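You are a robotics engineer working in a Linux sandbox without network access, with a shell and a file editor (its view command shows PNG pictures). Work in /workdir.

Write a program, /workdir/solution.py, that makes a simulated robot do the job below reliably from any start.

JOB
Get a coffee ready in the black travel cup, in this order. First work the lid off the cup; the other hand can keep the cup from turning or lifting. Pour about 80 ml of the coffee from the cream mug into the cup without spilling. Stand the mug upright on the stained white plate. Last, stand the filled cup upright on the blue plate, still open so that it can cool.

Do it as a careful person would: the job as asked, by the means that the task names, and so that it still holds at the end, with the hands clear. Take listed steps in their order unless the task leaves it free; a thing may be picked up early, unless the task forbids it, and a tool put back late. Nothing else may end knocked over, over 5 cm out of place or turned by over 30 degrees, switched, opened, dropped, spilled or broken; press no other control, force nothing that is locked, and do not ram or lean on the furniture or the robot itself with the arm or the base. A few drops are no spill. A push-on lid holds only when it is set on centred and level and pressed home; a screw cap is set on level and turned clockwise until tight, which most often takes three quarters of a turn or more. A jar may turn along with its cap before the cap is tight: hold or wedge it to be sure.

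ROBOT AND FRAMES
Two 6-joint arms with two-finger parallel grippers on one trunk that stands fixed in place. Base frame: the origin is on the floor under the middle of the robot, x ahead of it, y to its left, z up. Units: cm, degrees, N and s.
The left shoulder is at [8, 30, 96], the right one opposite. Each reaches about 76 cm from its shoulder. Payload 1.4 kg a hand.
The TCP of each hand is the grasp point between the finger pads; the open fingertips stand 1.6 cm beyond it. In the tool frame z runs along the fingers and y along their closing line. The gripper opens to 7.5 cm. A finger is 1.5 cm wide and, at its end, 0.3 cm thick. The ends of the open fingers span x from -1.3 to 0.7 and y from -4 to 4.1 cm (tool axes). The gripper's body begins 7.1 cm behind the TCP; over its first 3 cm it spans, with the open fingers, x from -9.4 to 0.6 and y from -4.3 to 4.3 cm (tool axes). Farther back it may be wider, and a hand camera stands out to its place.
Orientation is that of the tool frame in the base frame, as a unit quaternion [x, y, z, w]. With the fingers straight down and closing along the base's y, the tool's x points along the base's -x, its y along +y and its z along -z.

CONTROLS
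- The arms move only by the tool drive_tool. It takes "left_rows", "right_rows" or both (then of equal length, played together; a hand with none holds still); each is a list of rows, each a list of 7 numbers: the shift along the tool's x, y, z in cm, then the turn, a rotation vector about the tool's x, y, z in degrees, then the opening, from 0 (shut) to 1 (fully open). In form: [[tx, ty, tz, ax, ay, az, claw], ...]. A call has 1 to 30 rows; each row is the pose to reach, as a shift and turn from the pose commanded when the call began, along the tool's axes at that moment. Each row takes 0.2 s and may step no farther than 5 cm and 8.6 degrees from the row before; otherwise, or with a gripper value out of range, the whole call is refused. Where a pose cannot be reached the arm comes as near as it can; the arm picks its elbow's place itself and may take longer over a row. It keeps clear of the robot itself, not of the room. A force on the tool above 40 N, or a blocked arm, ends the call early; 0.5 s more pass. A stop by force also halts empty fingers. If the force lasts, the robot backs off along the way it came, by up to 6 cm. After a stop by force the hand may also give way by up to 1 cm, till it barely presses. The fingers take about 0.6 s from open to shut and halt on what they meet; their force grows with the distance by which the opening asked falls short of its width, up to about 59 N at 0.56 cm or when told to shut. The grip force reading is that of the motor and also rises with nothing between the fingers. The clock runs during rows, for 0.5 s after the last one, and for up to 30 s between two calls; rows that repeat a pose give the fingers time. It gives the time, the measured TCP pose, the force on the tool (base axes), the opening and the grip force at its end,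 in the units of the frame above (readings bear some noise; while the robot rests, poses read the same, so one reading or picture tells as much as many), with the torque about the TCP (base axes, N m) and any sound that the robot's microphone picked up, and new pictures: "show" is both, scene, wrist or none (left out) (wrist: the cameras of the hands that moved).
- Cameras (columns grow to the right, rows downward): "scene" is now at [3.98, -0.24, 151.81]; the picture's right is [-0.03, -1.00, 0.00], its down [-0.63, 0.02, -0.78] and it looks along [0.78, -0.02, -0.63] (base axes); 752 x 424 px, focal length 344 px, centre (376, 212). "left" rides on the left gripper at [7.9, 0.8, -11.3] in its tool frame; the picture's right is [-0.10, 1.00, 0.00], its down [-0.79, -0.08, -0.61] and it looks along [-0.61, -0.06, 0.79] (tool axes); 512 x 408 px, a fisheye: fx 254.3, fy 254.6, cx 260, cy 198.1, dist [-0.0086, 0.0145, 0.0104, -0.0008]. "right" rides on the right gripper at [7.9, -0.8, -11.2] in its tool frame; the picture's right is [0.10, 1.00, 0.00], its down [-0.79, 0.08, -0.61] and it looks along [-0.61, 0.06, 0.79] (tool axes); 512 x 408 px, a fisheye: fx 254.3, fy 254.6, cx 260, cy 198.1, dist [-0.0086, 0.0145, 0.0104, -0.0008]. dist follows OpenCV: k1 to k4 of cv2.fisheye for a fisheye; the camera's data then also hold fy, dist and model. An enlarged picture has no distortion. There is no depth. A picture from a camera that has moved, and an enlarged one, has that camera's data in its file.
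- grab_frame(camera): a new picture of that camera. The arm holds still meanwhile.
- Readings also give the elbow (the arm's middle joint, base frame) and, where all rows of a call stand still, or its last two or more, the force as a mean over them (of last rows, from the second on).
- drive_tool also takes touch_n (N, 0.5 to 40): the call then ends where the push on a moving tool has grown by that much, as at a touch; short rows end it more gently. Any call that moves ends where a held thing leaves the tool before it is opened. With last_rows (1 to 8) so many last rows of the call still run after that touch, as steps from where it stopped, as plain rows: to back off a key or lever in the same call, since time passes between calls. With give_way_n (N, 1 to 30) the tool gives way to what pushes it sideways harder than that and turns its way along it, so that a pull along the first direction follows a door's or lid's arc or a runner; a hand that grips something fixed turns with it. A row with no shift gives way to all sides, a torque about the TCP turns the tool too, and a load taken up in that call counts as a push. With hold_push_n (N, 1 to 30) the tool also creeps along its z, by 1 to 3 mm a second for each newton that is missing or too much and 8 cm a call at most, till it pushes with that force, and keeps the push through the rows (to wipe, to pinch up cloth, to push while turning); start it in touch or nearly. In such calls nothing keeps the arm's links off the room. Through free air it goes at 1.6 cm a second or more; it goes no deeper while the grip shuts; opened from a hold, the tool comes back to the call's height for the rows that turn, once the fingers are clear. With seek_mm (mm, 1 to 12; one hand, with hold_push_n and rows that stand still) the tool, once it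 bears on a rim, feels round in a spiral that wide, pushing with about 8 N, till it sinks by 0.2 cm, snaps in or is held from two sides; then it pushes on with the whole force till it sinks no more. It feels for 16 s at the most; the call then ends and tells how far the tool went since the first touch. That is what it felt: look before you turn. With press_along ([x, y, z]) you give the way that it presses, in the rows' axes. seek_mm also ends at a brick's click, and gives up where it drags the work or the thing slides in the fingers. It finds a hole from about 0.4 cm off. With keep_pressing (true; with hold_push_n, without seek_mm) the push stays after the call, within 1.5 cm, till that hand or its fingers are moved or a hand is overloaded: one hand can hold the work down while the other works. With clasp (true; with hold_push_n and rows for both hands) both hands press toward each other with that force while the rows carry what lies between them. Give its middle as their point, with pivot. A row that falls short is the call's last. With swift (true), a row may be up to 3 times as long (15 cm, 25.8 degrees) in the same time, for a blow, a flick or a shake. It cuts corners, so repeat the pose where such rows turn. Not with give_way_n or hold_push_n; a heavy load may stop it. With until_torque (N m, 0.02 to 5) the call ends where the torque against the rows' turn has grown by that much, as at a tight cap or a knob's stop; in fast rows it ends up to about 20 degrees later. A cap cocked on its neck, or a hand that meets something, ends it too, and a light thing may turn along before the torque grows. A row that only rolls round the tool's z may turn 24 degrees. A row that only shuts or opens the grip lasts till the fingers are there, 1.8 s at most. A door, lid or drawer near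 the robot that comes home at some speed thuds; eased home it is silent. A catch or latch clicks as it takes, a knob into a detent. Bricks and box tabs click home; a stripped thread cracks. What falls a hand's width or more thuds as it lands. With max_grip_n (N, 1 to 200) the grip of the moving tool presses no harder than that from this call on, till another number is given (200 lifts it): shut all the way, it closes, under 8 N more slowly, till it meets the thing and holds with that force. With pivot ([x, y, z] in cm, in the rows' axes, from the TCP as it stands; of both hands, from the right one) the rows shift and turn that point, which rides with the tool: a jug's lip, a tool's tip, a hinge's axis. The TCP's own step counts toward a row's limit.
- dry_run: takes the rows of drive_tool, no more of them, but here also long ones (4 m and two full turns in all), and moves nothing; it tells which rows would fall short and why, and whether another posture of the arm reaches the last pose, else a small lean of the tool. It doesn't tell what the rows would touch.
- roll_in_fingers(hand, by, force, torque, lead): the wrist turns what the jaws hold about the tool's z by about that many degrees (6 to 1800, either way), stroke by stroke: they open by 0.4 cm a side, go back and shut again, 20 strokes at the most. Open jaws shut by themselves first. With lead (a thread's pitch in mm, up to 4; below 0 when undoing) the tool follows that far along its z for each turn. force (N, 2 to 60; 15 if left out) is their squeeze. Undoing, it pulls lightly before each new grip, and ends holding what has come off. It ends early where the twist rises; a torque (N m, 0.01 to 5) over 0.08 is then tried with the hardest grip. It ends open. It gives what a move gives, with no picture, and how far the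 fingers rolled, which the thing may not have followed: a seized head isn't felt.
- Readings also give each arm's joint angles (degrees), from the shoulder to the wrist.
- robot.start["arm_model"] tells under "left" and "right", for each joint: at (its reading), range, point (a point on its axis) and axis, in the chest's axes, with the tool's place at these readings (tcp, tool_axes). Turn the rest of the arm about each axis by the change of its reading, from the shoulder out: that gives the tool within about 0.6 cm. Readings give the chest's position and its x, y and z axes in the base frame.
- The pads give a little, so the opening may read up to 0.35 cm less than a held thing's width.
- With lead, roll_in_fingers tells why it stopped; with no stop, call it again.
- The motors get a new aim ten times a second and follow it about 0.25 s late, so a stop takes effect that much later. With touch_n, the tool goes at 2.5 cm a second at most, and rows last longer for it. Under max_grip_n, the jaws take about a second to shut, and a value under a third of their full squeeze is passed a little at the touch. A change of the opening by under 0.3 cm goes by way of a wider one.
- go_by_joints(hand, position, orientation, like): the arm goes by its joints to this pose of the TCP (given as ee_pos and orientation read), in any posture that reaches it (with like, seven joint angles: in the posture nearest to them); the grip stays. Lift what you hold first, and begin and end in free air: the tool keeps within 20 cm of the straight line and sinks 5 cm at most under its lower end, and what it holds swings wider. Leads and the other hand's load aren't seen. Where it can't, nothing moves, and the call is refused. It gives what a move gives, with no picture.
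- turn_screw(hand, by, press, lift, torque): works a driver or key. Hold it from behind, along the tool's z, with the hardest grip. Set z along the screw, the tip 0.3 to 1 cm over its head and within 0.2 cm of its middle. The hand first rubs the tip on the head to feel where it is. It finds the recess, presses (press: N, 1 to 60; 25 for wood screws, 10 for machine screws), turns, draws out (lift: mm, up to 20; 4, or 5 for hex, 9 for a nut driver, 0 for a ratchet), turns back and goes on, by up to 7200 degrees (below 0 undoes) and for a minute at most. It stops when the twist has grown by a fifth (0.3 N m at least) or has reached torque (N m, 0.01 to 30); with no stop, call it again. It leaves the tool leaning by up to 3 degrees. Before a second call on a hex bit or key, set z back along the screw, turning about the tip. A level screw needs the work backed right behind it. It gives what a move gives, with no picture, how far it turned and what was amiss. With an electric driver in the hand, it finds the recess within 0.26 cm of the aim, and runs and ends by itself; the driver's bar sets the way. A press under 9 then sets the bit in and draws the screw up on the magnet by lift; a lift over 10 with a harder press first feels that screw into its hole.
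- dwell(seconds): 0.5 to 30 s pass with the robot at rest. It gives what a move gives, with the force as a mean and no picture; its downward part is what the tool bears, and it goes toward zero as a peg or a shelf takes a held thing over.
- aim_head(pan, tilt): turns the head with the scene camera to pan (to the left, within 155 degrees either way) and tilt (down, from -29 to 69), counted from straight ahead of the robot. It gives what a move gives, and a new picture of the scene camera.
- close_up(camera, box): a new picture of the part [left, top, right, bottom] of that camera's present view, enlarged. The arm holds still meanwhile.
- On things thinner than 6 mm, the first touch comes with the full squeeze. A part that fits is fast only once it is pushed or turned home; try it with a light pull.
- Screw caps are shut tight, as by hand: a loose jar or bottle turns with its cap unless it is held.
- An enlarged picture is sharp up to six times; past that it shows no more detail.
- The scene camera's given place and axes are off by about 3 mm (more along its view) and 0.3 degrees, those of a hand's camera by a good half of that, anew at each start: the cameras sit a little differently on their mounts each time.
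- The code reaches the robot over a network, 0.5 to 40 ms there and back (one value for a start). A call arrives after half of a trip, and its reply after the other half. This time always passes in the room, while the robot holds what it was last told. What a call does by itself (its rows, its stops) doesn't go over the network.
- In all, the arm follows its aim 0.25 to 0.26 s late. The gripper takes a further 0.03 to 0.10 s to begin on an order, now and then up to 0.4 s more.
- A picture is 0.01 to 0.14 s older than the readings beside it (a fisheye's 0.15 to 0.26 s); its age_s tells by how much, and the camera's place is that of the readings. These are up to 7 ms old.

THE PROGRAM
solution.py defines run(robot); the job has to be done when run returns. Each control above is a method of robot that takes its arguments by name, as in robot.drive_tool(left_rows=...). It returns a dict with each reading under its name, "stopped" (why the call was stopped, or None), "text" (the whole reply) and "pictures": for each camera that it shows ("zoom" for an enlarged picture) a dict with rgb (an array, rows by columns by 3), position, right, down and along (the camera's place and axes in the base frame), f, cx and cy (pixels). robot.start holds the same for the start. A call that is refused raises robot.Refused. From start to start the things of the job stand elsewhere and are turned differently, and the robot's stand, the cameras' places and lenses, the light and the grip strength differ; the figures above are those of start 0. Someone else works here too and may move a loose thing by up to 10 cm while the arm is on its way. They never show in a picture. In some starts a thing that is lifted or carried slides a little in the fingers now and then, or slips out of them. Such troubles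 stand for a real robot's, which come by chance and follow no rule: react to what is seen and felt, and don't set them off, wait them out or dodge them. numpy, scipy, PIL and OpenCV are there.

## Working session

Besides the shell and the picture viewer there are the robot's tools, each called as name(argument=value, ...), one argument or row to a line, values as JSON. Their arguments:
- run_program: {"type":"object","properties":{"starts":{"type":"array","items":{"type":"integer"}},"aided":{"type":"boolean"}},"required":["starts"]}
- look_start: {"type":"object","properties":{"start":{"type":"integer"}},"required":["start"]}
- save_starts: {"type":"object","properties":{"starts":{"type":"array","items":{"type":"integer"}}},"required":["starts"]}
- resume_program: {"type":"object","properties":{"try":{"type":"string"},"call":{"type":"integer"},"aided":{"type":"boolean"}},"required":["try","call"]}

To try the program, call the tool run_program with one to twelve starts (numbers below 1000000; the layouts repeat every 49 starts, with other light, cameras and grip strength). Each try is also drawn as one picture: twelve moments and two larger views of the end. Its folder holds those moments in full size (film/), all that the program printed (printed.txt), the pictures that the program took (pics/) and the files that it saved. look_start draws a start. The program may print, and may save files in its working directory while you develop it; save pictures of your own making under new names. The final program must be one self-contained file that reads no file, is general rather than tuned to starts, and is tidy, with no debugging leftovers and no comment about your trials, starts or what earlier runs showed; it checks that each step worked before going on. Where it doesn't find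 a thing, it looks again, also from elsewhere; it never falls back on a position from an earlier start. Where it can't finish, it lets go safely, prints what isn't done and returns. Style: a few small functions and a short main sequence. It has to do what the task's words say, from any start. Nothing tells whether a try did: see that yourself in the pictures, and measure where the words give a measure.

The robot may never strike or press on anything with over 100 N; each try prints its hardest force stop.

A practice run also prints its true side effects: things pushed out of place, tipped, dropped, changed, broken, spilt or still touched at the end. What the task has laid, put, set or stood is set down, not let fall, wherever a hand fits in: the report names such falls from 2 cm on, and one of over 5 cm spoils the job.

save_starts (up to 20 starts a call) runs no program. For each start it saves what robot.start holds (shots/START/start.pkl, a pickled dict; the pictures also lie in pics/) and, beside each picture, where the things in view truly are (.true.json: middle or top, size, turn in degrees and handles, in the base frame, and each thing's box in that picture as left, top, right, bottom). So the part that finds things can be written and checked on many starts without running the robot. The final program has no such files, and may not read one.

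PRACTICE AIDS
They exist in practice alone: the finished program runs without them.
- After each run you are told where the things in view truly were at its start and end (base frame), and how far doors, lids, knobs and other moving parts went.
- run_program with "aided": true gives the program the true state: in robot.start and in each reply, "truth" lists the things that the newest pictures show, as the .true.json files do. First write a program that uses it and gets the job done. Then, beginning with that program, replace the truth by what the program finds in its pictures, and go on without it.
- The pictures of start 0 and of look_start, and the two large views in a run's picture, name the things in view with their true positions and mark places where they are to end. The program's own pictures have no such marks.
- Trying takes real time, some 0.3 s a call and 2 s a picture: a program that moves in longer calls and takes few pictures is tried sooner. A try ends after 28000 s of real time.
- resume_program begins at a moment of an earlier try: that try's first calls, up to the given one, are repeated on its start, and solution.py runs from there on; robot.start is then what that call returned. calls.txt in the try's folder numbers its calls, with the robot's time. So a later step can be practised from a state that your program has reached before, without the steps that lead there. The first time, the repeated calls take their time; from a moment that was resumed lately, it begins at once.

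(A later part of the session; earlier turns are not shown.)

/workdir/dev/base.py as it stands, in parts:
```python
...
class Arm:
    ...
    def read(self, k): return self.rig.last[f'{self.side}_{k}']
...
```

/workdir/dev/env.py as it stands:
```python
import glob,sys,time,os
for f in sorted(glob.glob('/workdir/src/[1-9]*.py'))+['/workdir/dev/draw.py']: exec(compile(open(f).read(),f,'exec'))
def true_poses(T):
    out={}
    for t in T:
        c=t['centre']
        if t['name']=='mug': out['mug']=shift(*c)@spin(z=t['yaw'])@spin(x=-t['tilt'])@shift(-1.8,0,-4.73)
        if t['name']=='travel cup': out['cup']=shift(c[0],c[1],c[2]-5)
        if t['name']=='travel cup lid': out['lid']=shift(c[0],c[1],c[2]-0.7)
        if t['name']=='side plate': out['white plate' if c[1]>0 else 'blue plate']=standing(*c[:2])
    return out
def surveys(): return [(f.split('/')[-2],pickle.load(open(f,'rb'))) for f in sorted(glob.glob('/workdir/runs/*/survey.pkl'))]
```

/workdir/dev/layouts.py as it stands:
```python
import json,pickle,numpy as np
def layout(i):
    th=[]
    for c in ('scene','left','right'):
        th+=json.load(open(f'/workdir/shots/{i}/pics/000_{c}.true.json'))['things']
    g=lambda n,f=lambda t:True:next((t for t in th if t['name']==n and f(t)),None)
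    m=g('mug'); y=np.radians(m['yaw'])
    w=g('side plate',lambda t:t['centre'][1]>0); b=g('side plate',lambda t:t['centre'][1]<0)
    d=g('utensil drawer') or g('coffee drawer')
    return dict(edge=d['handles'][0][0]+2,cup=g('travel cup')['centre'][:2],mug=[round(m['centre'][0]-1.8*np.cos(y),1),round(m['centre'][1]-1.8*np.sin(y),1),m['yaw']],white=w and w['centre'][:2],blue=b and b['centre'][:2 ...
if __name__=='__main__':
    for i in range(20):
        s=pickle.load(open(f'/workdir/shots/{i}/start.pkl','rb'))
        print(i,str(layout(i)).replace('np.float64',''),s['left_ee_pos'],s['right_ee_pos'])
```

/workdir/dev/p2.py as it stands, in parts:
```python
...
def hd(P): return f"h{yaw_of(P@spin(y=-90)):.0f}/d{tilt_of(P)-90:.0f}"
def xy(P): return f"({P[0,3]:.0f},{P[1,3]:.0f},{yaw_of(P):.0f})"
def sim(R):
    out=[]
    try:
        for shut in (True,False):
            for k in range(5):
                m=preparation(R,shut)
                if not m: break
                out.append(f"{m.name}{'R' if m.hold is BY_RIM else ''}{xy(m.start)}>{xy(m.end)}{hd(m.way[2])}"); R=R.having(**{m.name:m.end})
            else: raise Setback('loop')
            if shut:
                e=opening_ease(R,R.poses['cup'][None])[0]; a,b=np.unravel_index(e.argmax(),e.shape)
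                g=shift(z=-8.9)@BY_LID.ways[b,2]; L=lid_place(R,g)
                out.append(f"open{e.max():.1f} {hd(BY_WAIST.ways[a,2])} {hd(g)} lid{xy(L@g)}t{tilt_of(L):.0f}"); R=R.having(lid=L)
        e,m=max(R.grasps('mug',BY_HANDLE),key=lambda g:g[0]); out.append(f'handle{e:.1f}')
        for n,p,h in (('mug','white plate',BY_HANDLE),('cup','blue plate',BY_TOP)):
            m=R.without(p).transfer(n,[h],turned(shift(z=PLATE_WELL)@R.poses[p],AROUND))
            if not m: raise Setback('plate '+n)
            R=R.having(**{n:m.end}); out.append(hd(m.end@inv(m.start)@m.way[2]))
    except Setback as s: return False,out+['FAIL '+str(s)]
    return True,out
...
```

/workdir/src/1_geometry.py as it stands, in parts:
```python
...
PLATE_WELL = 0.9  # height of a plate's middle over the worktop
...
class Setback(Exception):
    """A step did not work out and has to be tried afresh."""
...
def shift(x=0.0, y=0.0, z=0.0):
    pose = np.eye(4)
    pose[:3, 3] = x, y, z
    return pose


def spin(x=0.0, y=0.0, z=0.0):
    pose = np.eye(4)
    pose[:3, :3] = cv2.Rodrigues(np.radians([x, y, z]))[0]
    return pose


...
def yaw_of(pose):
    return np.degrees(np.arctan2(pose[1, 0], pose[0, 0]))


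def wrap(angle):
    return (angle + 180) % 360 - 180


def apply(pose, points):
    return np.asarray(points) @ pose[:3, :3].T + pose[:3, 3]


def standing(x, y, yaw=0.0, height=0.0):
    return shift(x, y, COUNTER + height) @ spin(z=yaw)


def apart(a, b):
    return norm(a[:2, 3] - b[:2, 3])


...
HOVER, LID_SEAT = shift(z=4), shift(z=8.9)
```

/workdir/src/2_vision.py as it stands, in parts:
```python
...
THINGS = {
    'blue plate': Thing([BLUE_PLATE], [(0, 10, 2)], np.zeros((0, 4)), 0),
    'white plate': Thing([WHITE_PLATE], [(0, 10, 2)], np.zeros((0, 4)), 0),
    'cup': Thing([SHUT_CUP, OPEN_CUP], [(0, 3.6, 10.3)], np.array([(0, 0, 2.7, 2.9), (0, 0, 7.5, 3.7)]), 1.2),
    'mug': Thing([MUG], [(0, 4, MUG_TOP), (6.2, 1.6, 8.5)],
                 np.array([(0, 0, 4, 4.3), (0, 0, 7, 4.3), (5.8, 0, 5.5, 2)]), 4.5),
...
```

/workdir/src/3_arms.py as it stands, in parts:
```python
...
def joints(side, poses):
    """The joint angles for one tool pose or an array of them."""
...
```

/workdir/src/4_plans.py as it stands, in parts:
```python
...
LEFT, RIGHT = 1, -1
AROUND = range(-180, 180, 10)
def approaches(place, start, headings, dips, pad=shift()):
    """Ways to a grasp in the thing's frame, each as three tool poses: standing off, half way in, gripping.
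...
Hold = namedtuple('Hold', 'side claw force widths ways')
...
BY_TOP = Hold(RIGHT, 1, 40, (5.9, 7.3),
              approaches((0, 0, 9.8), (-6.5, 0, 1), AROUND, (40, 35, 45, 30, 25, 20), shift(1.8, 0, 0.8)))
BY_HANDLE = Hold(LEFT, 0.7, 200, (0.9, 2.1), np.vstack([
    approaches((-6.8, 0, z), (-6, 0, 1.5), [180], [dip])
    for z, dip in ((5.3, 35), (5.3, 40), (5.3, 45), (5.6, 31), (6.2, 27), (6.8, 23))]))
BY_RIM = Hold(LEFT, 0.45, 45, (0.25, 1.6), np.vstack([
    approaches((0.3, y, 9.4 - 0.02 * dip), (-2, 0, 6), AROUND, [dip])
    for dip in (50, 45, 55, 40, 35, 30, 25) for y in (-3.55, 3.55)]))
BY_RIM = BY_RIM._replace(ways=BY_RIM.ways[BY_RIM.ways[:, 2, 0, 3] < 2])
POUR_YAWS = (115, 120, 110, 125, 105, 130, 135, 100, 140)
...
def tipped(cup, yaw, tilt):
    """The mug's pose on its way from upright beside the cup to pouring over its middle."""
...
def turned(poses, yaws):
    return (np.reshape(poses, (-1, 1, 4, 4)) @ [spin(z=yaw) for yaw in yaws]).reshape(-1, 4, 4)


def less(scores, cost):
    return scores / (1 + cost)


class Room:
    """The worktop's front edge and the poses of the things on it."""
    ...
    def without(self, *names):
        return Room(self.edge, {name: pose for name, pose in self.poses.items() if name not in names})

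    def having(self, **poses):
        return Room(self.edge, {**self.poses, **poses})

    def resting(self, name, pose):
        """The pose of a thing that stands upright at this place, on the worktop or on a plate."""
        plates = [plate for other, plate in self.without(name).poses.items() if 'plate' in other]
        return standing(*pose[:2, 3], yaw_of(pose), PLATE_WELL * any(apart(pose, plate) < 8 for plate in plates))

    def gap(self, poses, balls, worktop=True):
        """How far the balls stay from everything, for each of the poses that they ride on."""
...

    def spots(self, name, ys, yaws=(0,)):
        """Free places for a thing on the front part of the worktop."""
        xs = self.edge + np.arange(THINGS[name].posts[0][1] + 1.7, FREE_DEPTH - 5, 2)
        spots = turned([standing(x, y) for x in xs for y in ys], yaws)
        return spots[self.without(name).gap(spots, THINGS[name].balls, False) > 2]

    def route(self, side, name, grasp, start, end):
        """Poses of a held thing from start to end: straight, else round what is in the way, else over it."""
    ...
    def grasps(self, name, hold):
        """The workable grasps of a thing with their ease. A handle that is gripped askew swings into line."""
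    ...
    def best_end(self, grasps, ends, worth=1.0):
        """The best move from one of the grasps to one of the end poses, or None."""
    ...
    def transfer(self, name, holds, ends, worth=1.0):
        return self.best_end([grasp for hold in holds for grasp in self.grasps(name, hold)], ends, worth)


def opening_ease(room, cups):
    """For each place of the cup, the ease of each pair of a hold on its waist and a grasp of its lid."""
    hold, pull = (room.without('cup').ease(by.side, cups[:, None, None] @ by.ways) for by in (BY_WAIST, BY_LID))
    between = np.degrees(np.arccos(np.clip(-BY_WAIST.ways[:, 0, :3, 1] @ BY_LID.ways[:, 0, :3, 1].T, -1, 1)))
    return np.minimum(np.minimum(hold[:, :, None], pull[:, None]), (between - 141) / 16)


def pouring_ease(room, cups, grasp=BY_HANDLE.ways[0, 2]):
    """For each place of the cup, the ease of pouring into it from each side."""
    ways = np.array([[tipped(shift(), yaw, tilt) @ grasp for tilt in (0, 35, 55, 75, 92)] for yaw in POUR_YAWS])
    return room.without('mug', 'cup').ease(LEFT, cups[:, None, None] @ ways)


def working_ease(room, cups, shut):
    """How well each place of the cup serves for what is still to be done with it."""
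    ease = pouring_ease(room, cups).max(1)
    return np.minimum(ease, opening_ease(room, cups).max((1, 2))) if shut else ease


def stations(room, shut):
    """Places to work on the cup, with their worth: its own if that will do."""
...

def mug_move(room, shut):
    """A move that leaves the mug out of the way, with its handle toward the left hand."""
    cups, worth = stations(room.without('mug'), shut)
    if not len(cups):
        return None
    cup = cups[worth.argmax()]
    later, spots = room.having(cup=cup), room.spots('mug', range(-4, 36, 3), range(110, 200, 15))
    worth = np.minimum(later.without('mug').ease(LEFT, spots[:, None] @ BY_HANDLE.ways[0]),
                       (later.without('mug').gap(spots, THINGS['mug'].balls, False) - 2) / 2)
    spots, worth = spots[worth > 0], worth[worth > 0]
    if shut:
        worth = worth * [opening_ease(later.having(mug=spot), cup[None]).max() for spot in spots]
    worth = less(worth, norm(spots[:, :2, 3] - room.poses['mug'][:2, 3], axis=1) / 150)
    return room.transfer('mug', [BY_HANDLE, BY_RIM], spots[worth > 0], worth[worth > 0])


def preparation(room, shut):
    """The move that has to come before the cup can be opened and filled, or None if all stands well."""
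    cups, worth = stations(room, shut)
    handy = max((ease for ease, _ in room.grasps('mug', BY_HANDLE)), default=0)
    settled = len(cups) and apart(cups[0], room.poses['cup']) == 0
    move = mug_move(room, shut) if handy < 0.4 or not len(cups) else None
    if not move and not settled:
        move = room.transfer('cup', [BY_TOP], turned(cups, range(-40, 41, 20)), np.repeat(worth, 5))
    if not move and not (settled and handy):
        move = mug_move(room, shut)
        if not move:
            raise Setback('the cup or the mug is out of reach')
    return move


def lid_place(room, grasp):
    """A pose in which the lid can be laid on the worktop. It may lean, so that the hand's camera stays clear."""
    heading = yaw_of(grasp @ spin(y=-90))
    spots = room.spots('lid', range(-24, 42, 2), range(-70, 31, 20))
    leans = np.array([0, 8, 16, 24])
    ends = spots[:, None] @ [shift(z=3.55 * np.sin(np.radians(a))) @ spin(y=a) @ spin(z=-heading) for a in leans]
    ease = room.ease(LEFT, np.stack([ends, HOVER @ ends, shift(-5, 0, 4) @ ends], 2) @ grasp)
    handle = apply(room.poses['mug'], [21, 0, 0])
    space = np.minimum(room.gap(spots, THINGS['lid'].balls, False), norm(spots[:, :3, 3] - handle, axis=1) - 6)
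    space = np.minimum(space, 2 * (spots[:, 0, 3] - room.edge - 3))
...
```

```bash
cd /workdir; python dev/layouts.py | sed -e "s/'others.*}}//" | cut -c1-260; cat dev/h3.py; cat dev/rec.py; cat dev/x1.py; nproc; free -g | head -2
```

```text
0 {'edge': 51.8, 'cup': [61.1, -11.5], 'mug': [(56.7), (4.8), 62.0], 'white': [63.7, 34.6], 'blue': [67.6, -34.8], 'dy': 26.5,  [39.64, 30.29, 88.83] [39.73, -29.93, 88.62]
1 {'edge': 36.8, 'cup': [62.2, -15.1], 'mug': [(52.6), (6.7), 81.0], 'white': [49.7, 32.8], 'blue': [46.8, -42.7], 'dy': 21.5,  [30.57, 30.01, 88.59] [30.08, -24.58, 88.36]
2 {'edge': 31.8, 'cup': [60.2, -2.3], 'mug': [(37.1), (20.1), 36.0], 'white': [42.3, 45.9], 'blue': [42.3, -28.2], 'dy': 36.5,  [30.61, 30.07, 103.33] [23.76, -46.09, 103.41]
3 {'edge': 36.8, 'cup': [63.9, -13.4], 'mug': [(50.0), (8.7), -129.0], 'white': [48.9, 34.5], 'blue': [44.7, -35.8], 'dy': 21.5,  [30.64, 29.8, 103.37] [23.79, -46.08, 103.42]
4 {'edge': 36.8, 'cup': [55.9, -7.7], 'mug': [(49.2), (8.5), -5.0], 'white': [49.4, 34.5], 'blue': [53.2, -31.7], 'dy': 31.5,  [30.19, 30.25, 88.97] [30.68, -30.02, 88.48]
5 {'edge': 36.8, 'cup': [45.2, -1.3], 'mug': [(57.4), (13.0), -148.0], 'white': [49.2, 30.7], 'blue': [47.0, -39.5], 'dy': 26.5,  [30.71, 29.8, 88.5] [29.98, -24.62, 88.43]
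6 {'edge': 36.8, 'cup': [62.7, 6.2], 'mug': [(47.0), (13.5), -136.0], 'white': [49.1, 38.4], 'blue': [51.7, -21.9], 'dy': 31.5,  [30.21, 24.56, 88.49] [30.72, -30.25, 88.46]
7 {'edge': 46.8, 'cup': [50.5, -16.4], 'mug': [(72.7), (1.9), -168.0], 'white': [56.2, 28.8], 'blue': [69.6, -27.6], 'dy': 21.5,  [30.54, 29.75, 88.56] [39.8, -30.08, 88.46]
8 {'edge': 36.8, 'cup': [61.1, 3.0], 'mug': [(45.8), (9.3), 165.0], 'white': [49.7, 32.5], 'blue': [51.0, -31.3], 'dy': 31.5,  [30.73, 30.0, 88.5] [30.64, -29.92, 88.46]
9 {'edge': 36.8, 'cup': [59.5, 0.8], 'mug': [(41.4), (8.9), 72.0], 'white': [48.9, 34.2], 'blue': [44.7, -27.1], 'dy': 31.5,  [30.45, 30.15, 103.3] [23.71, -46.29, 103.49]
10 {'edge': 36.8, 'cup': [46.3, -7.9], 'mug': [(58.5), (5.2), -94.0], 'white': [48.2, 24.9], 'blue': [52.1, -38.8], 'dy': 21.5,  [29.95, 24.44, 88.49] [30.39, -29.88, 88.44]
11 {'edge': 36.8, 'cup': [60.6, 8.4], 'mug': [(41.5), (11.9), -70.0], 'white': [46.5, 31.8], 'blue': [57.0, -24.8], 'dy': 31.5,  [23.71, 46.33, 103.47] [30.63, -30.01, 88.45]
12 {'edge': 46.8, 'cup': [51.0, 2.2], 'mug': [(66.7), (12.4), 65.0], 'white': [58.0, 39.1], 'blue': [62.3, -19.9], 'dy': 31.5,  [30.62, 29.83, 88.52] [39.92, -29.78, 88.45]
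13 {'edge': 36.8, 'cup': [48.5, -1.2], 'mug': [(50.7), (13.6), -138.0], 'white': [48.5, 41.7], 'blue': [54.9, -19.2], 'dy': 31.5,  [30.73, 30.24, 88.61] [30.77, -29.88, 88.46]
14 {'edge': 51.8, 'cup': [60.1, -8.9], 'mug': [(75.0), (7.2), 159.0], 'white': [62.0, 30.9], 'blue': [65.2, -37.1], 'dy': 26.5,  [39.39, 30.07, 89.22] [39.69, -30.26, 88.44]
15 {'edge': 31.8, 'cup': [59.2, 0.2], 'mug': [(40.6), (6.0), -36.0], 'white': [43.1, 26.8], 'blue': [50.3, -27.7], 'dy': 26.5,  [30.63, 29.76, 103.35] [23.46, -46.05, 103.41]
16 {'edge': 36.8, 'cup': [52.7, -15.4], 'mug': [(48.5), (3.2), 174.0], 'white': [46.2, 30.9], 'blue': [57.2, -34.4], 'dy': 21.5,  [23.83, 46.17, 103.46] [30.48, -29.83, 88.41]
17 {'edge': 36.8, 'cup': [55.7, 4.2], 'mug': [(42.8), (12.8), 67.0], 'white': [53.0, 33.0], 'blue': [51.6, -27.4], 'dy': 31.5,  [30.64, 30.0, 88.46] [30.86, -30.25, 88.45]
18 {'edge': 46.8, 'cup': [54.0, -2.3], 'mug': [(54.0), (11.2), 20.0], 'white': [61.2, 34.2], 'blue': [70.9, -21.3], 'dy': 31.5,  [39.77, 29.94, 88.47] [39.71, -30.31, 88.42]
19 {'edge': 36.8, 'cup': [59.7, -2.6], 'mug': [(47.8), (3.0), -111.0], 'white': [49.1, 33.8], 'blue': [46.0, -27.3], 'dy': 31.5,  [30.55, 29.84, 103.34] [23.77, -46.13, 103.45]
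exec(open('/workdir/dev/rec.py').read())
PAD=shift(-0.3,0,0.7)
class A(Arm):
    def __init__(s,now,name,side): s.rig=s; s.now=now; s.name=name; s.side=side
res=[]
for run in sys.argv[1:]:
    for r in load(run):
        if r['kind']=='call' and 'left' in r['pics'] and r['arms']['left']['weight']>3 and r['now']['left_gripper_width']>1.3:
            a=A(r['now'],'left',1); load_=r['arms']['left']['load']; p=getpic(r,r['pics']['left']); t=[t for t in r['truth'] if t['name']=='mug'][0]; b=a.body(); fits=[]
            for ang in (0,8,16,24,32):
                e=a.pose@PAD@spin(y=ang)@inv(PAD)@load_
                fits.append(refine(p,MUG,slide(p,MUG,e,b,9),b,e,(0.7,0.7,0.7,5)))
            P,q=max(fits,key=lambda f:f[1]); d=inv(load_)@inv(a.pose)@P
            res.append(f"{t['tilt']}:{-turn_of(d)[1]:.0f}({q:.2f},{norm(apply(inv(a.pose)@P@inv(load_),PAD[:3,3])-PAD[:3,3]):.1f})")
print(*res)
exec(open('/workdir/dev/env.py').read())
def load(run):
    d=glob.glob(f'/workdir/runs/{run}')[0]; R=pickle.load(open(d+'/rec.pkl','rb'))
    files=[f for f in sorted(glob.glob(d+'/pics/*.png')) if '/000_' not in f]
    names=dict(zip([m['file'] for r in R if r['kind']=='call' for m in r['pics'].values()],files))
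    for r in R: r['names']=names
    return R
def getpic(r,meta=None):
    p=dict(meta or r['pic']); p['rgb']=cv2.imread(r['names'][p['file']])[:,:,::-1].copy(); return p
if __name__=='__main__' and sys.argv[0].endswith('rec.py'):
    ims=[];lab=[]
    for spec in sys.argv[1:]:
        run,ns=spec.split(':'); ns=[int(n) for n in ns.split(',')]
        for r in load(run):
            if r['kind']=='refine' and r['n'] in ns:
                ims.append(draw(getpic(r),[(globals()[r['shape']],r['result'][0])],450,0.7,r['balls'])); lab.append(f"{run} {r['n']} {r['shape']} {r['result'][1]:.2f}")
    sheet(ims,4,labels=lab)
def _run(robot):
    rig = Rig(robot)
    for arm in rig.arms.values():
        arm.glide(shift(z=max(0, COUNTER + 10 - arm.goal[2, 3])) @ arm.goal, 2.5)
    rig.survey(); arm = rig.arms[LEFT]
    rig.confirm = lambda *a: None
    V = [(7.0, 3.6, 35), (7.0, 4.3, 35), (7.6, 4.3, 35), (6.5, 3.4, 38), (7.6, 3.5, 38), (7.7, 5.2, 35), (6.8, 3.7, 45), (7.3, 4.5, 45), (7.7, 5.3, 27), (7.9, 6.3, 23)]
    H = rig.room.poses['mug']
    for k, (r, z, dip) in enumerate(V):
        P = rig.room.poses['mug']
        take(rig, Move('mug', BY_HANDLE, P @ approaches((-r, 0, z), (-5.5, 0, 1.5), [180], [dip])[0], P, P))
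        arm.fly = lambda q: None
        w = arm.width; off = (inv(P) @ (arm.pose - arm.goal))[:3, 3]
        arm.glide(shift(z=2.5) @ arm.goal, 0.7, 4.5); out = []
        for f in (200, 36, 24, 16):
            if f < 200: arm.grip(0, f)
            arm.follow([shift(z=1) @ arm.goal, arm.goal] * 2)
            rig.call('grab_frame', camera='left'); t = _truth()['mug']; out.append((round(rig.now['left_grasp_force']), t[2], round(t[3] - COUNTER, 1)))
            if t[2] > 8: break
        _log('RESULT', (r, z, dip), 'w', w, 'off', off.round(1), out)
        put(rig, arm, shift(*np.clip((H - P)[:2, 3], -1, 1)) @ P)
        rig.call('grab_frame', camera='left'); t = _truth()['mug']; rig.room.poses['mug'] = standing(*t[0][:2], t[1])
PEEK = False
2
               total        used        free      shared  buff/cache   available
Mem:               3           0           3           0           0           3
```

View /workdir/start0/pics/000_scene.png

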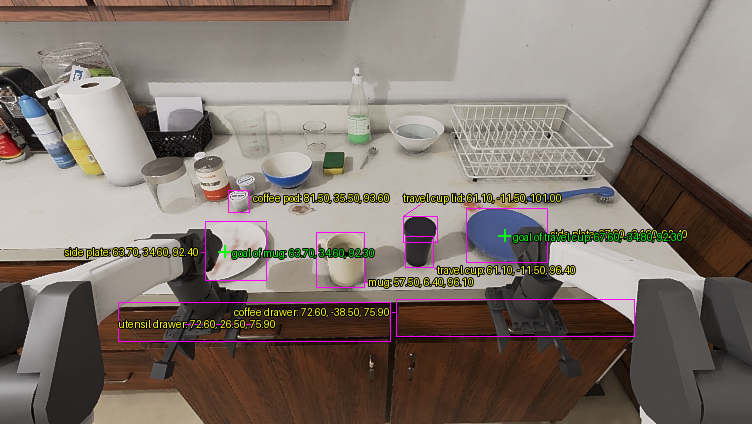

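```bash
cd /workdir; python - <<'E'
import re
p='src/4_plans.py'; s=open(p).read()
s=s.replace("""    approaches((-6.8, 0, z), (-6, 0, 1.5), [180], [dip])
    for z, dip in ((5.3, 35), (5.3, 40), (5.3, 45), (5.6, 31), (6.2, 27), (6.8, 23))]))""","""    approaches((-out, 0, z), (-5.5, 0, 1.5), [180], [dip])
    for out, z, dip in ((7.5, 3.8, 38), (7.5, 3.9, 43), (7.7, 4.2, 34), (8.0, 5.0, 30), (8.1, 5.4, 27))]))""")
s=s.replace("""BY_RIM = Hold(LEFT, 0.45, 45, (0.25, 1.6), np.vstack([
    approaches((0.3, y, 9.4 - 0.02 * dip), (-2, 0, 6), AROUND, [dip])""","""BY_RIM = Hold(LEFT, 0.45, 200, (0.25, 1.6), np.vstack([
    approaches((0.15, y, 9.9 - 0.025 * dip), (-2, 0, 6), AROUND, [dip])""")
open(p,'w').write(s)
E
python dev/p2.py; python - <<'E'
import sys; sys.path.insert(0,'/workdir/dev')
from layouts import layout
for i in (0,2,5,7,12,14): 
    l=layout(i); print(i,l['edge'],l['dy'],l['others'])
E
```

```text
0 mugR(57,5,62)>(62,8,125)h-78/d25 cup(61,-12,0)>(57,-10,0)h0/d35 FAIL there is no free place for the lid 2.5
1 mugR(53,7,81)>(54,14,155)h-69/d40 cup(62,-15,0)>(52,-12,0)h-10/d35 open1.0 h86/d46 h-75/d25 lid(46,0,170)t16 handle1.0 h-30/d38 h-30/d40 2.7
2 mugR(37,20,36)>(38,20,125)h-64/d50 cup(60,-2,0)>(45,2,0)h10/d30 open1.0 h102/d46 h-95/d25 lid(53,30,170)t24 handle1.0 h-30/d38 h-10/d40 2.2
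3 mugR(50,9,-129)>(56,11,-175)h11/d40 cup(64,-13,0)>(50,-6,0)h10/d35 open1.0 h92/d46 h-65/d25 lid(42,-16,170)t8 handle1.0 h-0/d38 h-20/d40 1.9
4 mugR(49,8,-5)>(42,8,110)h-85/d25 open0.3 h84/d46 h-75/d25 lid(44,-14,150)t16 handle1.0 h-50/d43 h-10/d40 1.0
5 mugR(57,13,-148)>(56,14,-175)h2/d45 open1.0 h100/d46 h-80/d25 lid(44,-16,170)t8 handle1.0 h-0/d38 h-20/d40 0.4
6 cup(63,6,0)>(42,2,0)h30/d20 mugR(47,14,-136)>(44,14,-175)h-26/d50 open0.3 h110/d46 h-45/d25 lid(42,24,110)t24 handle1.0 h-0/d38 h-10/d40 1.5
7 mug(73,0,176)>(66,2,170)h-4/d27 open1.0 h82/d46 h-75/d20 lid(52,-4,150)t16 handle1.0 h-10/d38 h-10/d25 0.6
8 cup(61,3,0)>(42,-4,0)h40/d25 open0.8 h104/d46 h-50/d30 lid(42,-18,170)t0 handle1.0 h-20/d38 h-20/d40 0.3
9 mugR(41,9,72)>(50,14,140)h-78/d50 cup(60,1,0)>(42,4,0)h20/d30 open1.0 h108/d46 h-55/d25 lid(42,-8,-170)t8 handle1.0 h-40/d38 h0/d40 1.2
10 mugR(58,5,-94)>(54,8,-175)h16/d30 open1.0 h92/d46 h-70/d25 lid(42,-22,150)t8 handle1.0 h-0/d38 h-30/d40 0.5
11 mugR(42,12,-70)>(46,14,170)h40/d30 cup(61,8,0)>(42,0,0)h40/d20 open0.9 h102/d46 h-55/d30 lid(42,-14,170)t8 handle1.0 h-10/d38 h-20/d40 0.9
12 mugR(67,12,65)>(56,20,140)h-45/d25 FAIL there is no free place for the lid 0.6
13 mugR(51,14,-138)>(50,20,170)h12/d50 cup(48,-1,0)>(42,8,0)h10/d40 open0.9 h110/d46 h-70/d25 lid(42,-6,-170)t8 handle1.0 h-10/d38 h10/d40 1.3
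14 mug(75,7,159)>(72,8,170)h-21/d30 cup(60,-9,0)>(57,-10,0)h20/d40 open0.6 h82/d46 h-70/d20 lid(57,2,150)t16 handle0.7 h-10/d34 h-10/d35 1.7
15 cup(59,0,0)>(37,-6,0)h40/d30 FAIL the cup or the mug is out of reach 1.6
16 cup(53,-15,0)>(42,-10,0)h-30/d40 open1.0 h94/d46 h-65/d35 lid(58,18,-170)t16 handle1.0 h-10/d38 h-30/d40 0.6
17 mugR(43,13,67)>(50,14,140)h-83/d35 cup(56,4,0)>(42,4,0)h60/d30 open1.0 h108/d46 h-55/d25 lid(44,-10,150)t24 handle1.0 h-40/d38 h0/d40 1.3
18 mugR(54,11,20)>(52,17,125)h-80/d30 open0.5 h92/d38 h-60/d25 lid(52,-16,170)t0 handle1.0 h-40/d38 h10/d20 1.0
19 mugR(48,3,-111)>(50,14,155)h29/d30 cup(60,-3,0)>(42,3,0)h20/d35 open1.0 h106/d46 h-60/d25 lid(42,-10,-170)t8 handle1.0 h-30/d38 h-10/d40 0.9
0 51.8 26.5 {'coffee pod': [81.5, 35.5, 93.6]}
2 31.8 36.5 {'coffee pod': [69.0, 45.5, 93.6], 'dish brush': [63.5, -48.5, 93.4], 'can lid': [68.0, 54.0, 102.4], 'cereal bowl': [74.0, 34.0, 94.8]}
5 36.8 26.5 {'coffee pod': [74.0, 35.5, 93.6]}
7 46.8 21.5 {}
12 46.8 31.5 {}
14 51.8 26.5 {'coffee pod': [81.5, 35.5, 93.6]}
```

```bash
cd /workdir; cp -r src /tmp/src_bak_$(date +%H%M); python - <<'E'
p='src/4_plans.py'; s=open(p).read()
a=s.index("def pouring_ease"); b=s.index("def working_ease")
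s=s[:a]+'''def pouring_ease(room, cups, grasp=BY_HANDLE.ways[0, 2]):
    """For each place of the cup, the ease of pouring from each side. The head has to see into the mug."""
    ways = np.array([[tipped(shift(), yaw, tilt) @ grasp for tilt in (0, 35, 55, 75, 92)] for yaw in POUR_YAWS])
    aside = np.abs(np.array(POUR_YAWS) - 108 - np.degrees(np.arctan2(cups[:, 1, 3:], cups[:, 0, 3:] - 4)))
    ease = room.without('mug', 'cup').ease(LEFT, cups[:, None, None] @ ways)
    return less(np.minimum(ease, (27 - aside) / 8), aside / 100)


'''+s[b:]
a=s.index("def mug_move"); 
s=s[:a]+'''def mug_move(room, shut):
    """A move that leaves the mug out of the way, with its handle toward the left hand."""
    cups, worth = stations(room.without('mug'), shut)
    if not len(cups):
        return None
    cup = cups[worth.argmax()]
    later, spots = room.having(cup=cup).without('mug'), room.spots('mug', range(-4, 36, 3), range(110, 200, 15))
    askew = turned(spots, (-12, 0, 12))[:, None] @ BY_HANDLE.ways[0]
    worth = np.minimum(np.maximum(later.ease(LEFT, askew), -0.5).reshape(-1, 3).mean(1),
                       (later.gap(spots, THINGS['mug'].balls, False) - 2) / 2)
    spots, worth = spots[worth > 0], worth[worth > 0]
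    if shut:
        worth = worth * [opening_ease(later.having(mug=spot), cup[None]).max() for spot in spots]
    worth = less(worth, norm(spots[:, :2, 3] - room.poses['mug'][:2, 3], axis=1) / 150)
    return room.transfer('mug', [BY_HANDLE, BY_RIM], spots[worth > 0], worth[worth > 0])


def mug_turn(room):
    """A move that takes the mug's handle part of the way round to the left hand."""
    spots = room.spots('mug', range(-4, 36, 4), range(-180, 180, 20))
    gain = abs(wrap(yaw_of(room.poses['mug']) - 155)) - np.abs([wrap(yaw_of(spot) - 155) for spot in spots])
    worth = np.clip(gain / 90, 0, 1) * np.clip(room.without('mug').gap(spots, THINGS['mug'].balls, False) / 6, 0, 1)
    return room.transfer('mug', [BY_RIM, BY_RIM._replace(side=RIGHT)], spots[gain > 25], worth[gain > 25])


def preparation(room, shut):
    """The move that has to come before the cup can be opened and filled, or None if all stands well."""
    cups, worth = stations(room, shut)
    handy = max((ease for ease, _ in room.grasps('mug', BY_HANDLE)), default=0)
    settled = len(cups) and apart(cups[0], room.poses['cup']) == 0
    move = mug_move(room, shut) if handy < 0.4 or not len(cups) else None
    if not move and not handy:
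        move = mug_turn(room)
    if not move and not settled:
        ends = turned(cups, range(-40, 41, 20))
        move = room.transfer('cup', [BY_TOP], ends, np.repeat(worth, 5)) or mug_move(room, shut)
    if not move and not (settled and handy):
        raise Setback('the cup or the mug is out of reach')
    return move


def lid_place(room, grasp):
    """A pose in which the lid can be laid on the worktop. It may lean, so that the hand's camera stays clear."""
    heading = yaw_of(grasp @ spin(y=-90))
    spots = room.spots('lid', np.arange(-24, room.poses['white plate'][1, 3] + 15, 1.5), range(-70, 31, 20), 1)
    leans = np.array([0, 8, 16, 24, 32])
    ends = spots[:, None] @ [shift(z=3.55 * np.sin(np.radians(a))) @ spin(y=a) @ spin(z=-heading) for a in leans]
    ease = room.ease(LEFT, np.stack([ends, HOVER @ ends, shift(-5, 0, 4) @ ends], 2) @ grasp)
    handle = apply(room.poses['mug'], [22, 0, 0])
    space = np.min([room.gap(spots, THINGS['lid'].balls, False), 2 * (spots[:, 0, 3] - room.edge - 3),
                    np.maximum(norm(spots[:, :3, 3] - handle, axis=1) - 6, 0.5)], 0)
    far = norm(spots[:, :2, 3] - room.poses['cup'][:2, 3], axis=1)
    scores = less(np.maximum(ease, 0) * np.clip(space / 6, 0, 1)[:, None], (leans / 35) ** 2 + far[:, None] / 100)
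    if not scores.size or scores.max() <= 0:
        raise Setback('there is no free place for the lid')
    return ends[np.unravel_index(scores.argmax(), scores.shape)]


'''
s=s.replace('''def spots(self, name, ys, yaws=(0,)):''','''def spots(self, name, ys, yaws=(0,), margin=2):''').replace("THINGS[name].balls, False) > 2]","THINGS[name].balls, False) > margin]")
open(p,'w').write(s)
p='dev/p2.py'; s=open(p).read()
s=s.replace("R=R.having(**{m.name:m.end})\n","R=R.having(**{m.name:noisy(m)})\n",1).replace("'R' if m.hold is BY_RIM else ''","'RL'[m.hold.side>0] if m.hold.ways is BY_RIM.ways else ''")
s=s.replace("def sim(R):","""nr=np.random.default_rng(1)
def noisy(m): return shift(*nr.normal(0,0.6,2))@m.end@spin(z=nr.normal(0,8) if m.hold.ways is BY_RIM.ways else 0)
def sim(R):""").replace("R=R.having(lid=L)","R=R.having(lid=R.resting('lid',shift(*nr.normal(0,1,2))@L))").replace("out.append(f'handle{e:.1f}')","pe=pouring_ease(R,R.poses['cup'][None],inv(m.start)@m.way[2])[0]; out.append(f'handle{e:.1f} {hd(m.way[2])} pour{pe.max():.1f}@{POUR_YAWS[pe.argmax()]}')\n        if pe.max()<=0: raise Setback('pour')\n        g=inv(m.start)@m.way[2]; T=shift(z=1)@tipped(R.poses['cup'],POUR_YAWS[pe.argmax()],0)\n        if R.route(LEFT,'mug',g,HOVER@m.start,T) is None: raise Setback('route')\n        m2=R.without('white plate').best_end([(1,m)],turned(shift(z=PLATE_WELL)@R.poses['white plate'],AROUND))\n        if not m2 or R.route(LEFT,'mug',g,T,HOVER@m2.end) is None: out.append('REGRASP')")
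open(p,'w').write(s)
E
python dev/p2.py
```

```text
0 mugL(57,5,62)>(58,12,160)h-78/d25 FAIL the cup or the mug is out of reach 1.7
1 mugL(53,7,81)>(52,14,155)h-69/d45 cup(62,-15,0)>(46,2,0)h-10/d35 open1.0 h102/d46 h-55/d30 lid(44,-13,130)t16 handle1.0 h-21/d38 pour1.0@110 h-20/d38 h-10/d40 1.1
2 mugL(37,20,36)>(38,20,125)h-64/d50 cup(60,-2,0)>(45,2,0)h10/d30 open1.0 h102/d46 h-95/d25 lid(37,-9,170)t16 handle1.0 h-61/d38 pour1.0@110 h-30/d38 h-10/d40 1.5
3 mugL(50,9,-129)>(52,14,155)h21/d40 cup(64,-13,0)>(46,2,0)h10/d35 open1.0 h102/d46 h-55/d30 lid(44,-13,130)t16 handle1.0 h-27/d38 pour1.0@110 h-30/d38 h-10/d40 1.5
4 mugL(49,8,-5)>(44,17,125)h-85/d25 cup(56,-8,0)>(42,-2,0)h-10/d40 open1.0 h102/d46 h-55/d35 lid(42,-16,130)t8 handle1.0 h-56/d38 pour1.0@105 h-50/d38 h-20/d40 1.4
5 mugL(57,13,-148)>(52,11,155)h2/d40 open1.0 h100/d46 h-60/d35 lid(42,-16,130)t8 handle1.0 h-9/d34 pour1.0@105 h-10/d34 h-20/d40 0.4
6 cup(63,6,0)>(42,2,0)h30/d20 mugL(47,14,-136)>(46,14,170)h-6/d50 open0.3 h98/d46 h-65/d25 lid(42,53,150)t16 handle1.0 h-20/d38 pour1.0@110 h-20/d38 h-20/d40 0.8
7 mug(73,0,176)>(60,8,155)h-4/d27 cup(50,-16,0)>(52,-4,0)h-10/d40 open0.9 h92/d42 h-65/d25 lid(52,-19,150)t0 handle1.0 h-25/d38 pour0.8@120 h-30/d38 h-10/d25 0.9
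8 cup(61,3,0)>(42,-4,0)h40/d25 open0.7 h104/d46 h-50/d35 lid(42,47,150)t16 handle1.0 h-15/d38 pour1.0@105 h-20/d38 h-20/d40 0.3
9 mugL(41,9,72)>(52,17,155)h-78/d50 cup(60,1,0)>(44,4,0)h20/d30 open0.9 h106/d42 h-65/d25 lid(42,-8,-170)t8 handle1.0 h-34/d34 pour1.0@115 h-30/d38 h0/d40 0.8
10 mugL(58,5,-94)>(52,8,-175)h16/d30 open1.0 h94/d46 h-65/d30 lid(42,-19,170)t0 handle1.0 h-3/d38 pour0.9@110 h0/d38 h-30/d40 0.3
11 mugL(42,12,-70)>(48,14,170)h40/d30 cup(61,8,0)>(42,2,0)h50/d20 open1.0 h106/d46 h-55/d25 lid(42,-13,130)t16 handle1.0 h-4/d30 pour1.0@110 h0/d30 h-10/d40 0.6
12 mugL(67,12,65)>(52,20,140)h-45/d25 open0.4 h96/d46 h-65/d25 lid(52,54,150)t16 handle1.0 h-38/d38 pour0.9@120 h-40/d38 h10/d40 0.5
13 mugL(51,14,-138)>(44,23,-175)h-18/d50 cup(48,-1,0)>(42,8,0)h10/d40 open0.7 h108/d46 h-45/d25 lid(42,-6,-170)t16 handle1.0 h1/d38 pour1.0@120 h-0/d38 h10/d40 0.9
14 FAIL the cup or the mug is out of reach 0.8
15 mugL(41,6,-36)>(38,0,-140)h14/d45 mugL(38,0,-145)>(50,11,155)h5/d45 cup(59,0,0)>(41,2,0)h30/d30 open1.0 h104/d46 h-55/d30 lid(39,-12,170)t8 handle1.0 h-21/d34 pour1.0@110 h-20/d34 h-10/d40 1.9
16 cup(53,-15,0)>(42,-9,0)h-30/d40 open0.9 h96/d46 h-60/d30 lid(42,14,130)t16 handle1.0 h-6/d38 pour0.9@105 h-10/d38 h-30/d40 0.3
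17 mugL(43,13,67)>(52,14,140)h-83/d35 cup(56,4,0)>(44,4,0)h60/d30 open0.9 h106/d42 h-50/d30 lid(44,-10,130)t16 handle1.0 h-45/d43 pour1.0@115 h-50/d43 h0/d40 0.8
18 mugL(54,11,20)>(52,17,125)h-80/d30 open0.5 h92/d38 h-60/d25 lid(52,-15,170)t0 handle1.0 h-67/d38 pour0.8@125 h-40/d38 h10/d20 0.7
19 mugL(48,3,-111)>(52,14,155)h29/d30 cup(60,-3,0)>(44,4,0)h20/d35 open0.9 h106/d42 h-50/d25 lid(44,-9,-170)t8 handle1.0 h-27/d38 pour1.0@115 h-30/d38 h0/d40 0.8
```

```bash
cd /workdir; cat > /tmp/m.py <<'E'
exec(open('/workdir/dev/env.py').read())
np.set_printoptions(precision=1,suppress=True,linewidth=220)
R=Room(51.8,{})
ys=np.arange(-20,21,2.5); print('y   ',ys)
for x in (52,55.5,57,59):
    c=np.array([standing(x,y) for y in ys])
    print(x,'open',opening_ease(R,c).max((1,2)))
    for k in range(5):
        e=pouring_ease(R,c,BY_HANDLE.ways[k,2]); print(x,'pour',k,e.max(1),[POUR_YAWS[i] for i in e.argmax(1)][::3])
c=standing(57,-8)
for yaw in (110,115,120,125,130):
    print(yaw,[joints(1,tipped(c,yaw,t)@BY_HANDLE.ways[0,2]).round().astype(int).tolist() for t in (0,35,55,75,85,92)])
E
python /tmp/m.py
```

```text
y    [-20.  -17.5 -15.  -12.5 -10.   -7.5  -5.   -2.5   0.    2.5   5.    7.5  10.   12.5  15.   17.5  20. ]
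52 open [ 0.7  0.9  1.   1.   1.   1.   0.9  0.7  0.6  0.4  0.2  0.  -0.1 -0.1 -0.1 -0.1 -0.1]
52 pour 0 [-0.1 -0.1 -0.1  0.   0.3  0.6  0.8  0.9  0.9  0.9  0.9  1.   1.   1.   1.   1.   1. ] [110, 120, 120, 120, 120, 130]
52 pour 1 [-0.1 -0.1 -0.1 -0.1  0.   0.1  0.4  0.7  0.9  0.9  0.9  0.9  1.   1.   1.   1.   1. ] [110, 120, 125, 125, 125, 130]
52 pour 2 [-0.1 -0.1 -0.   0.1  0.3  0.6  0.8  0.9  0.9  0.9  0.9  1.   1.   1.   1.   1.   1. ] [110, 115, 120, 120, 120, 130]
52 pour 3 [-0.1 -0.   0.2  0.4  0.6  0.8  0.9  0.9  0.9  1.   1.   1.   1.   1.   1.   1.   1. ] [110, 115, 115, 115, 120, 130]
52 pour 4 [-0.1 -0.   0.3  0.6  0.8  0.9  0.9  0.9  0.9  1.   1.   1.   1.   1.   1.   1.   1. ] [110, 115, 115, 115, 120, 130]
55.5 open [ 0.2  0.5  0.7  0.8  0.7  0.6  0.5  0.3  0.2  0.  -0.1 -0.1 -0.1 -0.1 -0.1 -0.1 -0.1]
55.5 pour 0 [-0.1 -0.1 -0.1 -0.1 -0.1  0.2  0.4  0.5  0.6  0.8  0.9  0.9  0.9  0.9  0.9  0.9  0.9] [110, 120, 125, 130, 130, 135]
55.5 pour 1 [-0.1 -0.1 -0.1 -0.1 -0.1 -0.1  0.   0.2  0.5  0.7  0.7  0.8  0.9  0.9  0.9  0.9  0.9] [110, 120, 125, 130, 135, 135]
55.5 pour 2 [-0.1 -0.1 -0.1 -0.1  0.   0.2  0.5  0.8  0.9  0.9  0.9  0.9  0.9  0.9  0.9  1.   0.9] [110, 120, 125, 125, 125, 130]
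55.5 pour 3 [-0.1 -0.1 -0.1  0.1  0.3  0.5  0.6  0.8  0.9  0.9  0.9  0.9  0.9  1.   0.9  1.   1. ] [110, 120, 120, 125, 125, 130]
55.5 pour 4 [-0.1 -0.1 -0.1  0.1  0.4  0.7  0.9  0.9  0.9  0.9  0.9  1.   0.9  1.   1.   1.   1. ] [110, 120, 120, 120, 125, 130]
57 open [ 0.   0.2  0.6  0.7  0.5  0.4  0.3  0.2  0.  -0.1 -0.1 -0.1 -0.1 -0.1 -0.1 -0.1 -0.1]
57 pour 0 [-0.1 -0.1 -0.1 -0.1 -0.1  0.   0.1  0.2  0.5  0.8  0.9  0.9  0.9  0.9  0.9  0.9  0.9] [115, 120, 125, 130, 135, 135]
57 pour 1 [-0.1 -0.1 -0.1 -0.1 -0.1 -0.1 -0.   0.1  0.2  0.3  0.6  0.8  0.9  0.8  0.9  0.9  0.9] [115, 120, 130, 130, 135, 140]
57 pour 2 [-0.1 -0.1 -0.1 -0.1 -0.1  0.2  0.4  0.5  0.6  0.8  0.9  0.9  0.9  0.9  0.9  0.9  0.9] [115, 120, 125, 130, 130, 135]
57 pour 3 [-0.1 -0.1 -0.1 -0.1  0.   0.2  0.5  0.8  0.9  0.9  0.9  0.9  0.9  0.9  0.9  1.   0.9] [115, 120, 125, 125, 130, 130]
57 pour 4 [-0.1 -0.1 -0.1  0.1  0.2  0.3  0.5  0.8  0.9  0.9  0.9  0.9  0.9  1.   0.9  1.   1. ] [115, 120, 125, 125, 125, 130]
59 open [-0.1  0.   0.2  0.4  0.3  0.2  0.1 -0.  -0.1 -0.1 -0.1 -0.1 -0.1 -0.1 -0.1 -0.1 -0.1]
59 pour 0 [-0.1 -0.1 -0.1 -0.1 -0.1 -0.1 -0.   0.2  0.2  0.3  0.5  0.8  0.9  0.8  0.9  0.9  0.9] [115, 120, 130, 130, 135, 140]
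59 pour 1 [-0.1 -0.1 -0.1 -0.1 -0.1 -0.1 -0.1 -0.1  0.   0.3  0.3  0.3  0.5  0.8  0.7  0.6  0.4] [115, 120, 130, 135, 140, 140]
59 pour 2 [-0.1 -0.1 -0.1 -0.1 -0.1 -0.1  0.   0.2  0.5  0.7  0.7  0.8  0.9  0.9  0.9  0.9  0.9] [115, 120, 125, 130, 135, 135]
59 pour 3 [-0.1 -0.1 -0.1 -0.1 -0.   0.2  0.3  0.4  0.5  0.8  0.9  0.9  0.9  0.9  0.9  0.9  0.9] [115, 120, 125, 130, 130, 135]
59 pour 4 [-0.1 -0.1 -0.1 -0.1 -0.   0.2  0.5  0.7  0.7  0.8  0.9  0.9  0.9  0.9  0.9  0.9  0.9] [115, 120, 125, 130, 130, 135]
110 [[-17, 60, 27, 56, -39, 39], [-22, 49, 45, 29, -21, 54], [-28, 31, 82, -2, -9, 64], [-30, 29, 95, -25, -3, 78], [-31, 30, 100, -36, -1, 86], [-32, 31, 102, -44, 0, 92]]
115 [[-17, 60, 27, 53, -36, 34], [-23, 43, 55, 24, -16, 51], [-30, 29, 85, -3, -2, 62], [-32, 28, 96, -25, 4, 77], [-33, 29, 101, -37, 6, 86], [-34, 30, 103, -45, 7, 92]]
120 [[-17, 59, 27, 51, -32, 30], [-24, 39, 62, 20, -10, 48], [-32, 28, 87, -4, 4, 60], [-34, 27, 97, -25, 11, 76], [-35, 29, 102, -37, 13, 85], [-36, 30, 104, -45, 14, 92]]
125 [[-18, 56, 30, 48, -28, 25], [-25, 36, 67, 17, -5, 45], [-34, 27, 88, -4, 11, 57], [-36, 27, 98, -25, 18, 75], [-38, 28, 102, -37, 20, 85], [-38, 30, 104, -45, 21, 92]]
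130 [[-19, 47, 49, 37, -24, 21], [-27, 33, 72, 15, 1, 41], [-36, 27, 88, -3, 17, 54], [-39, 27, 97, -25, 25, 74], [-40, 29, 101, -36, 28, 84], [-40, 30, 103, -45, 28, 92]]
```

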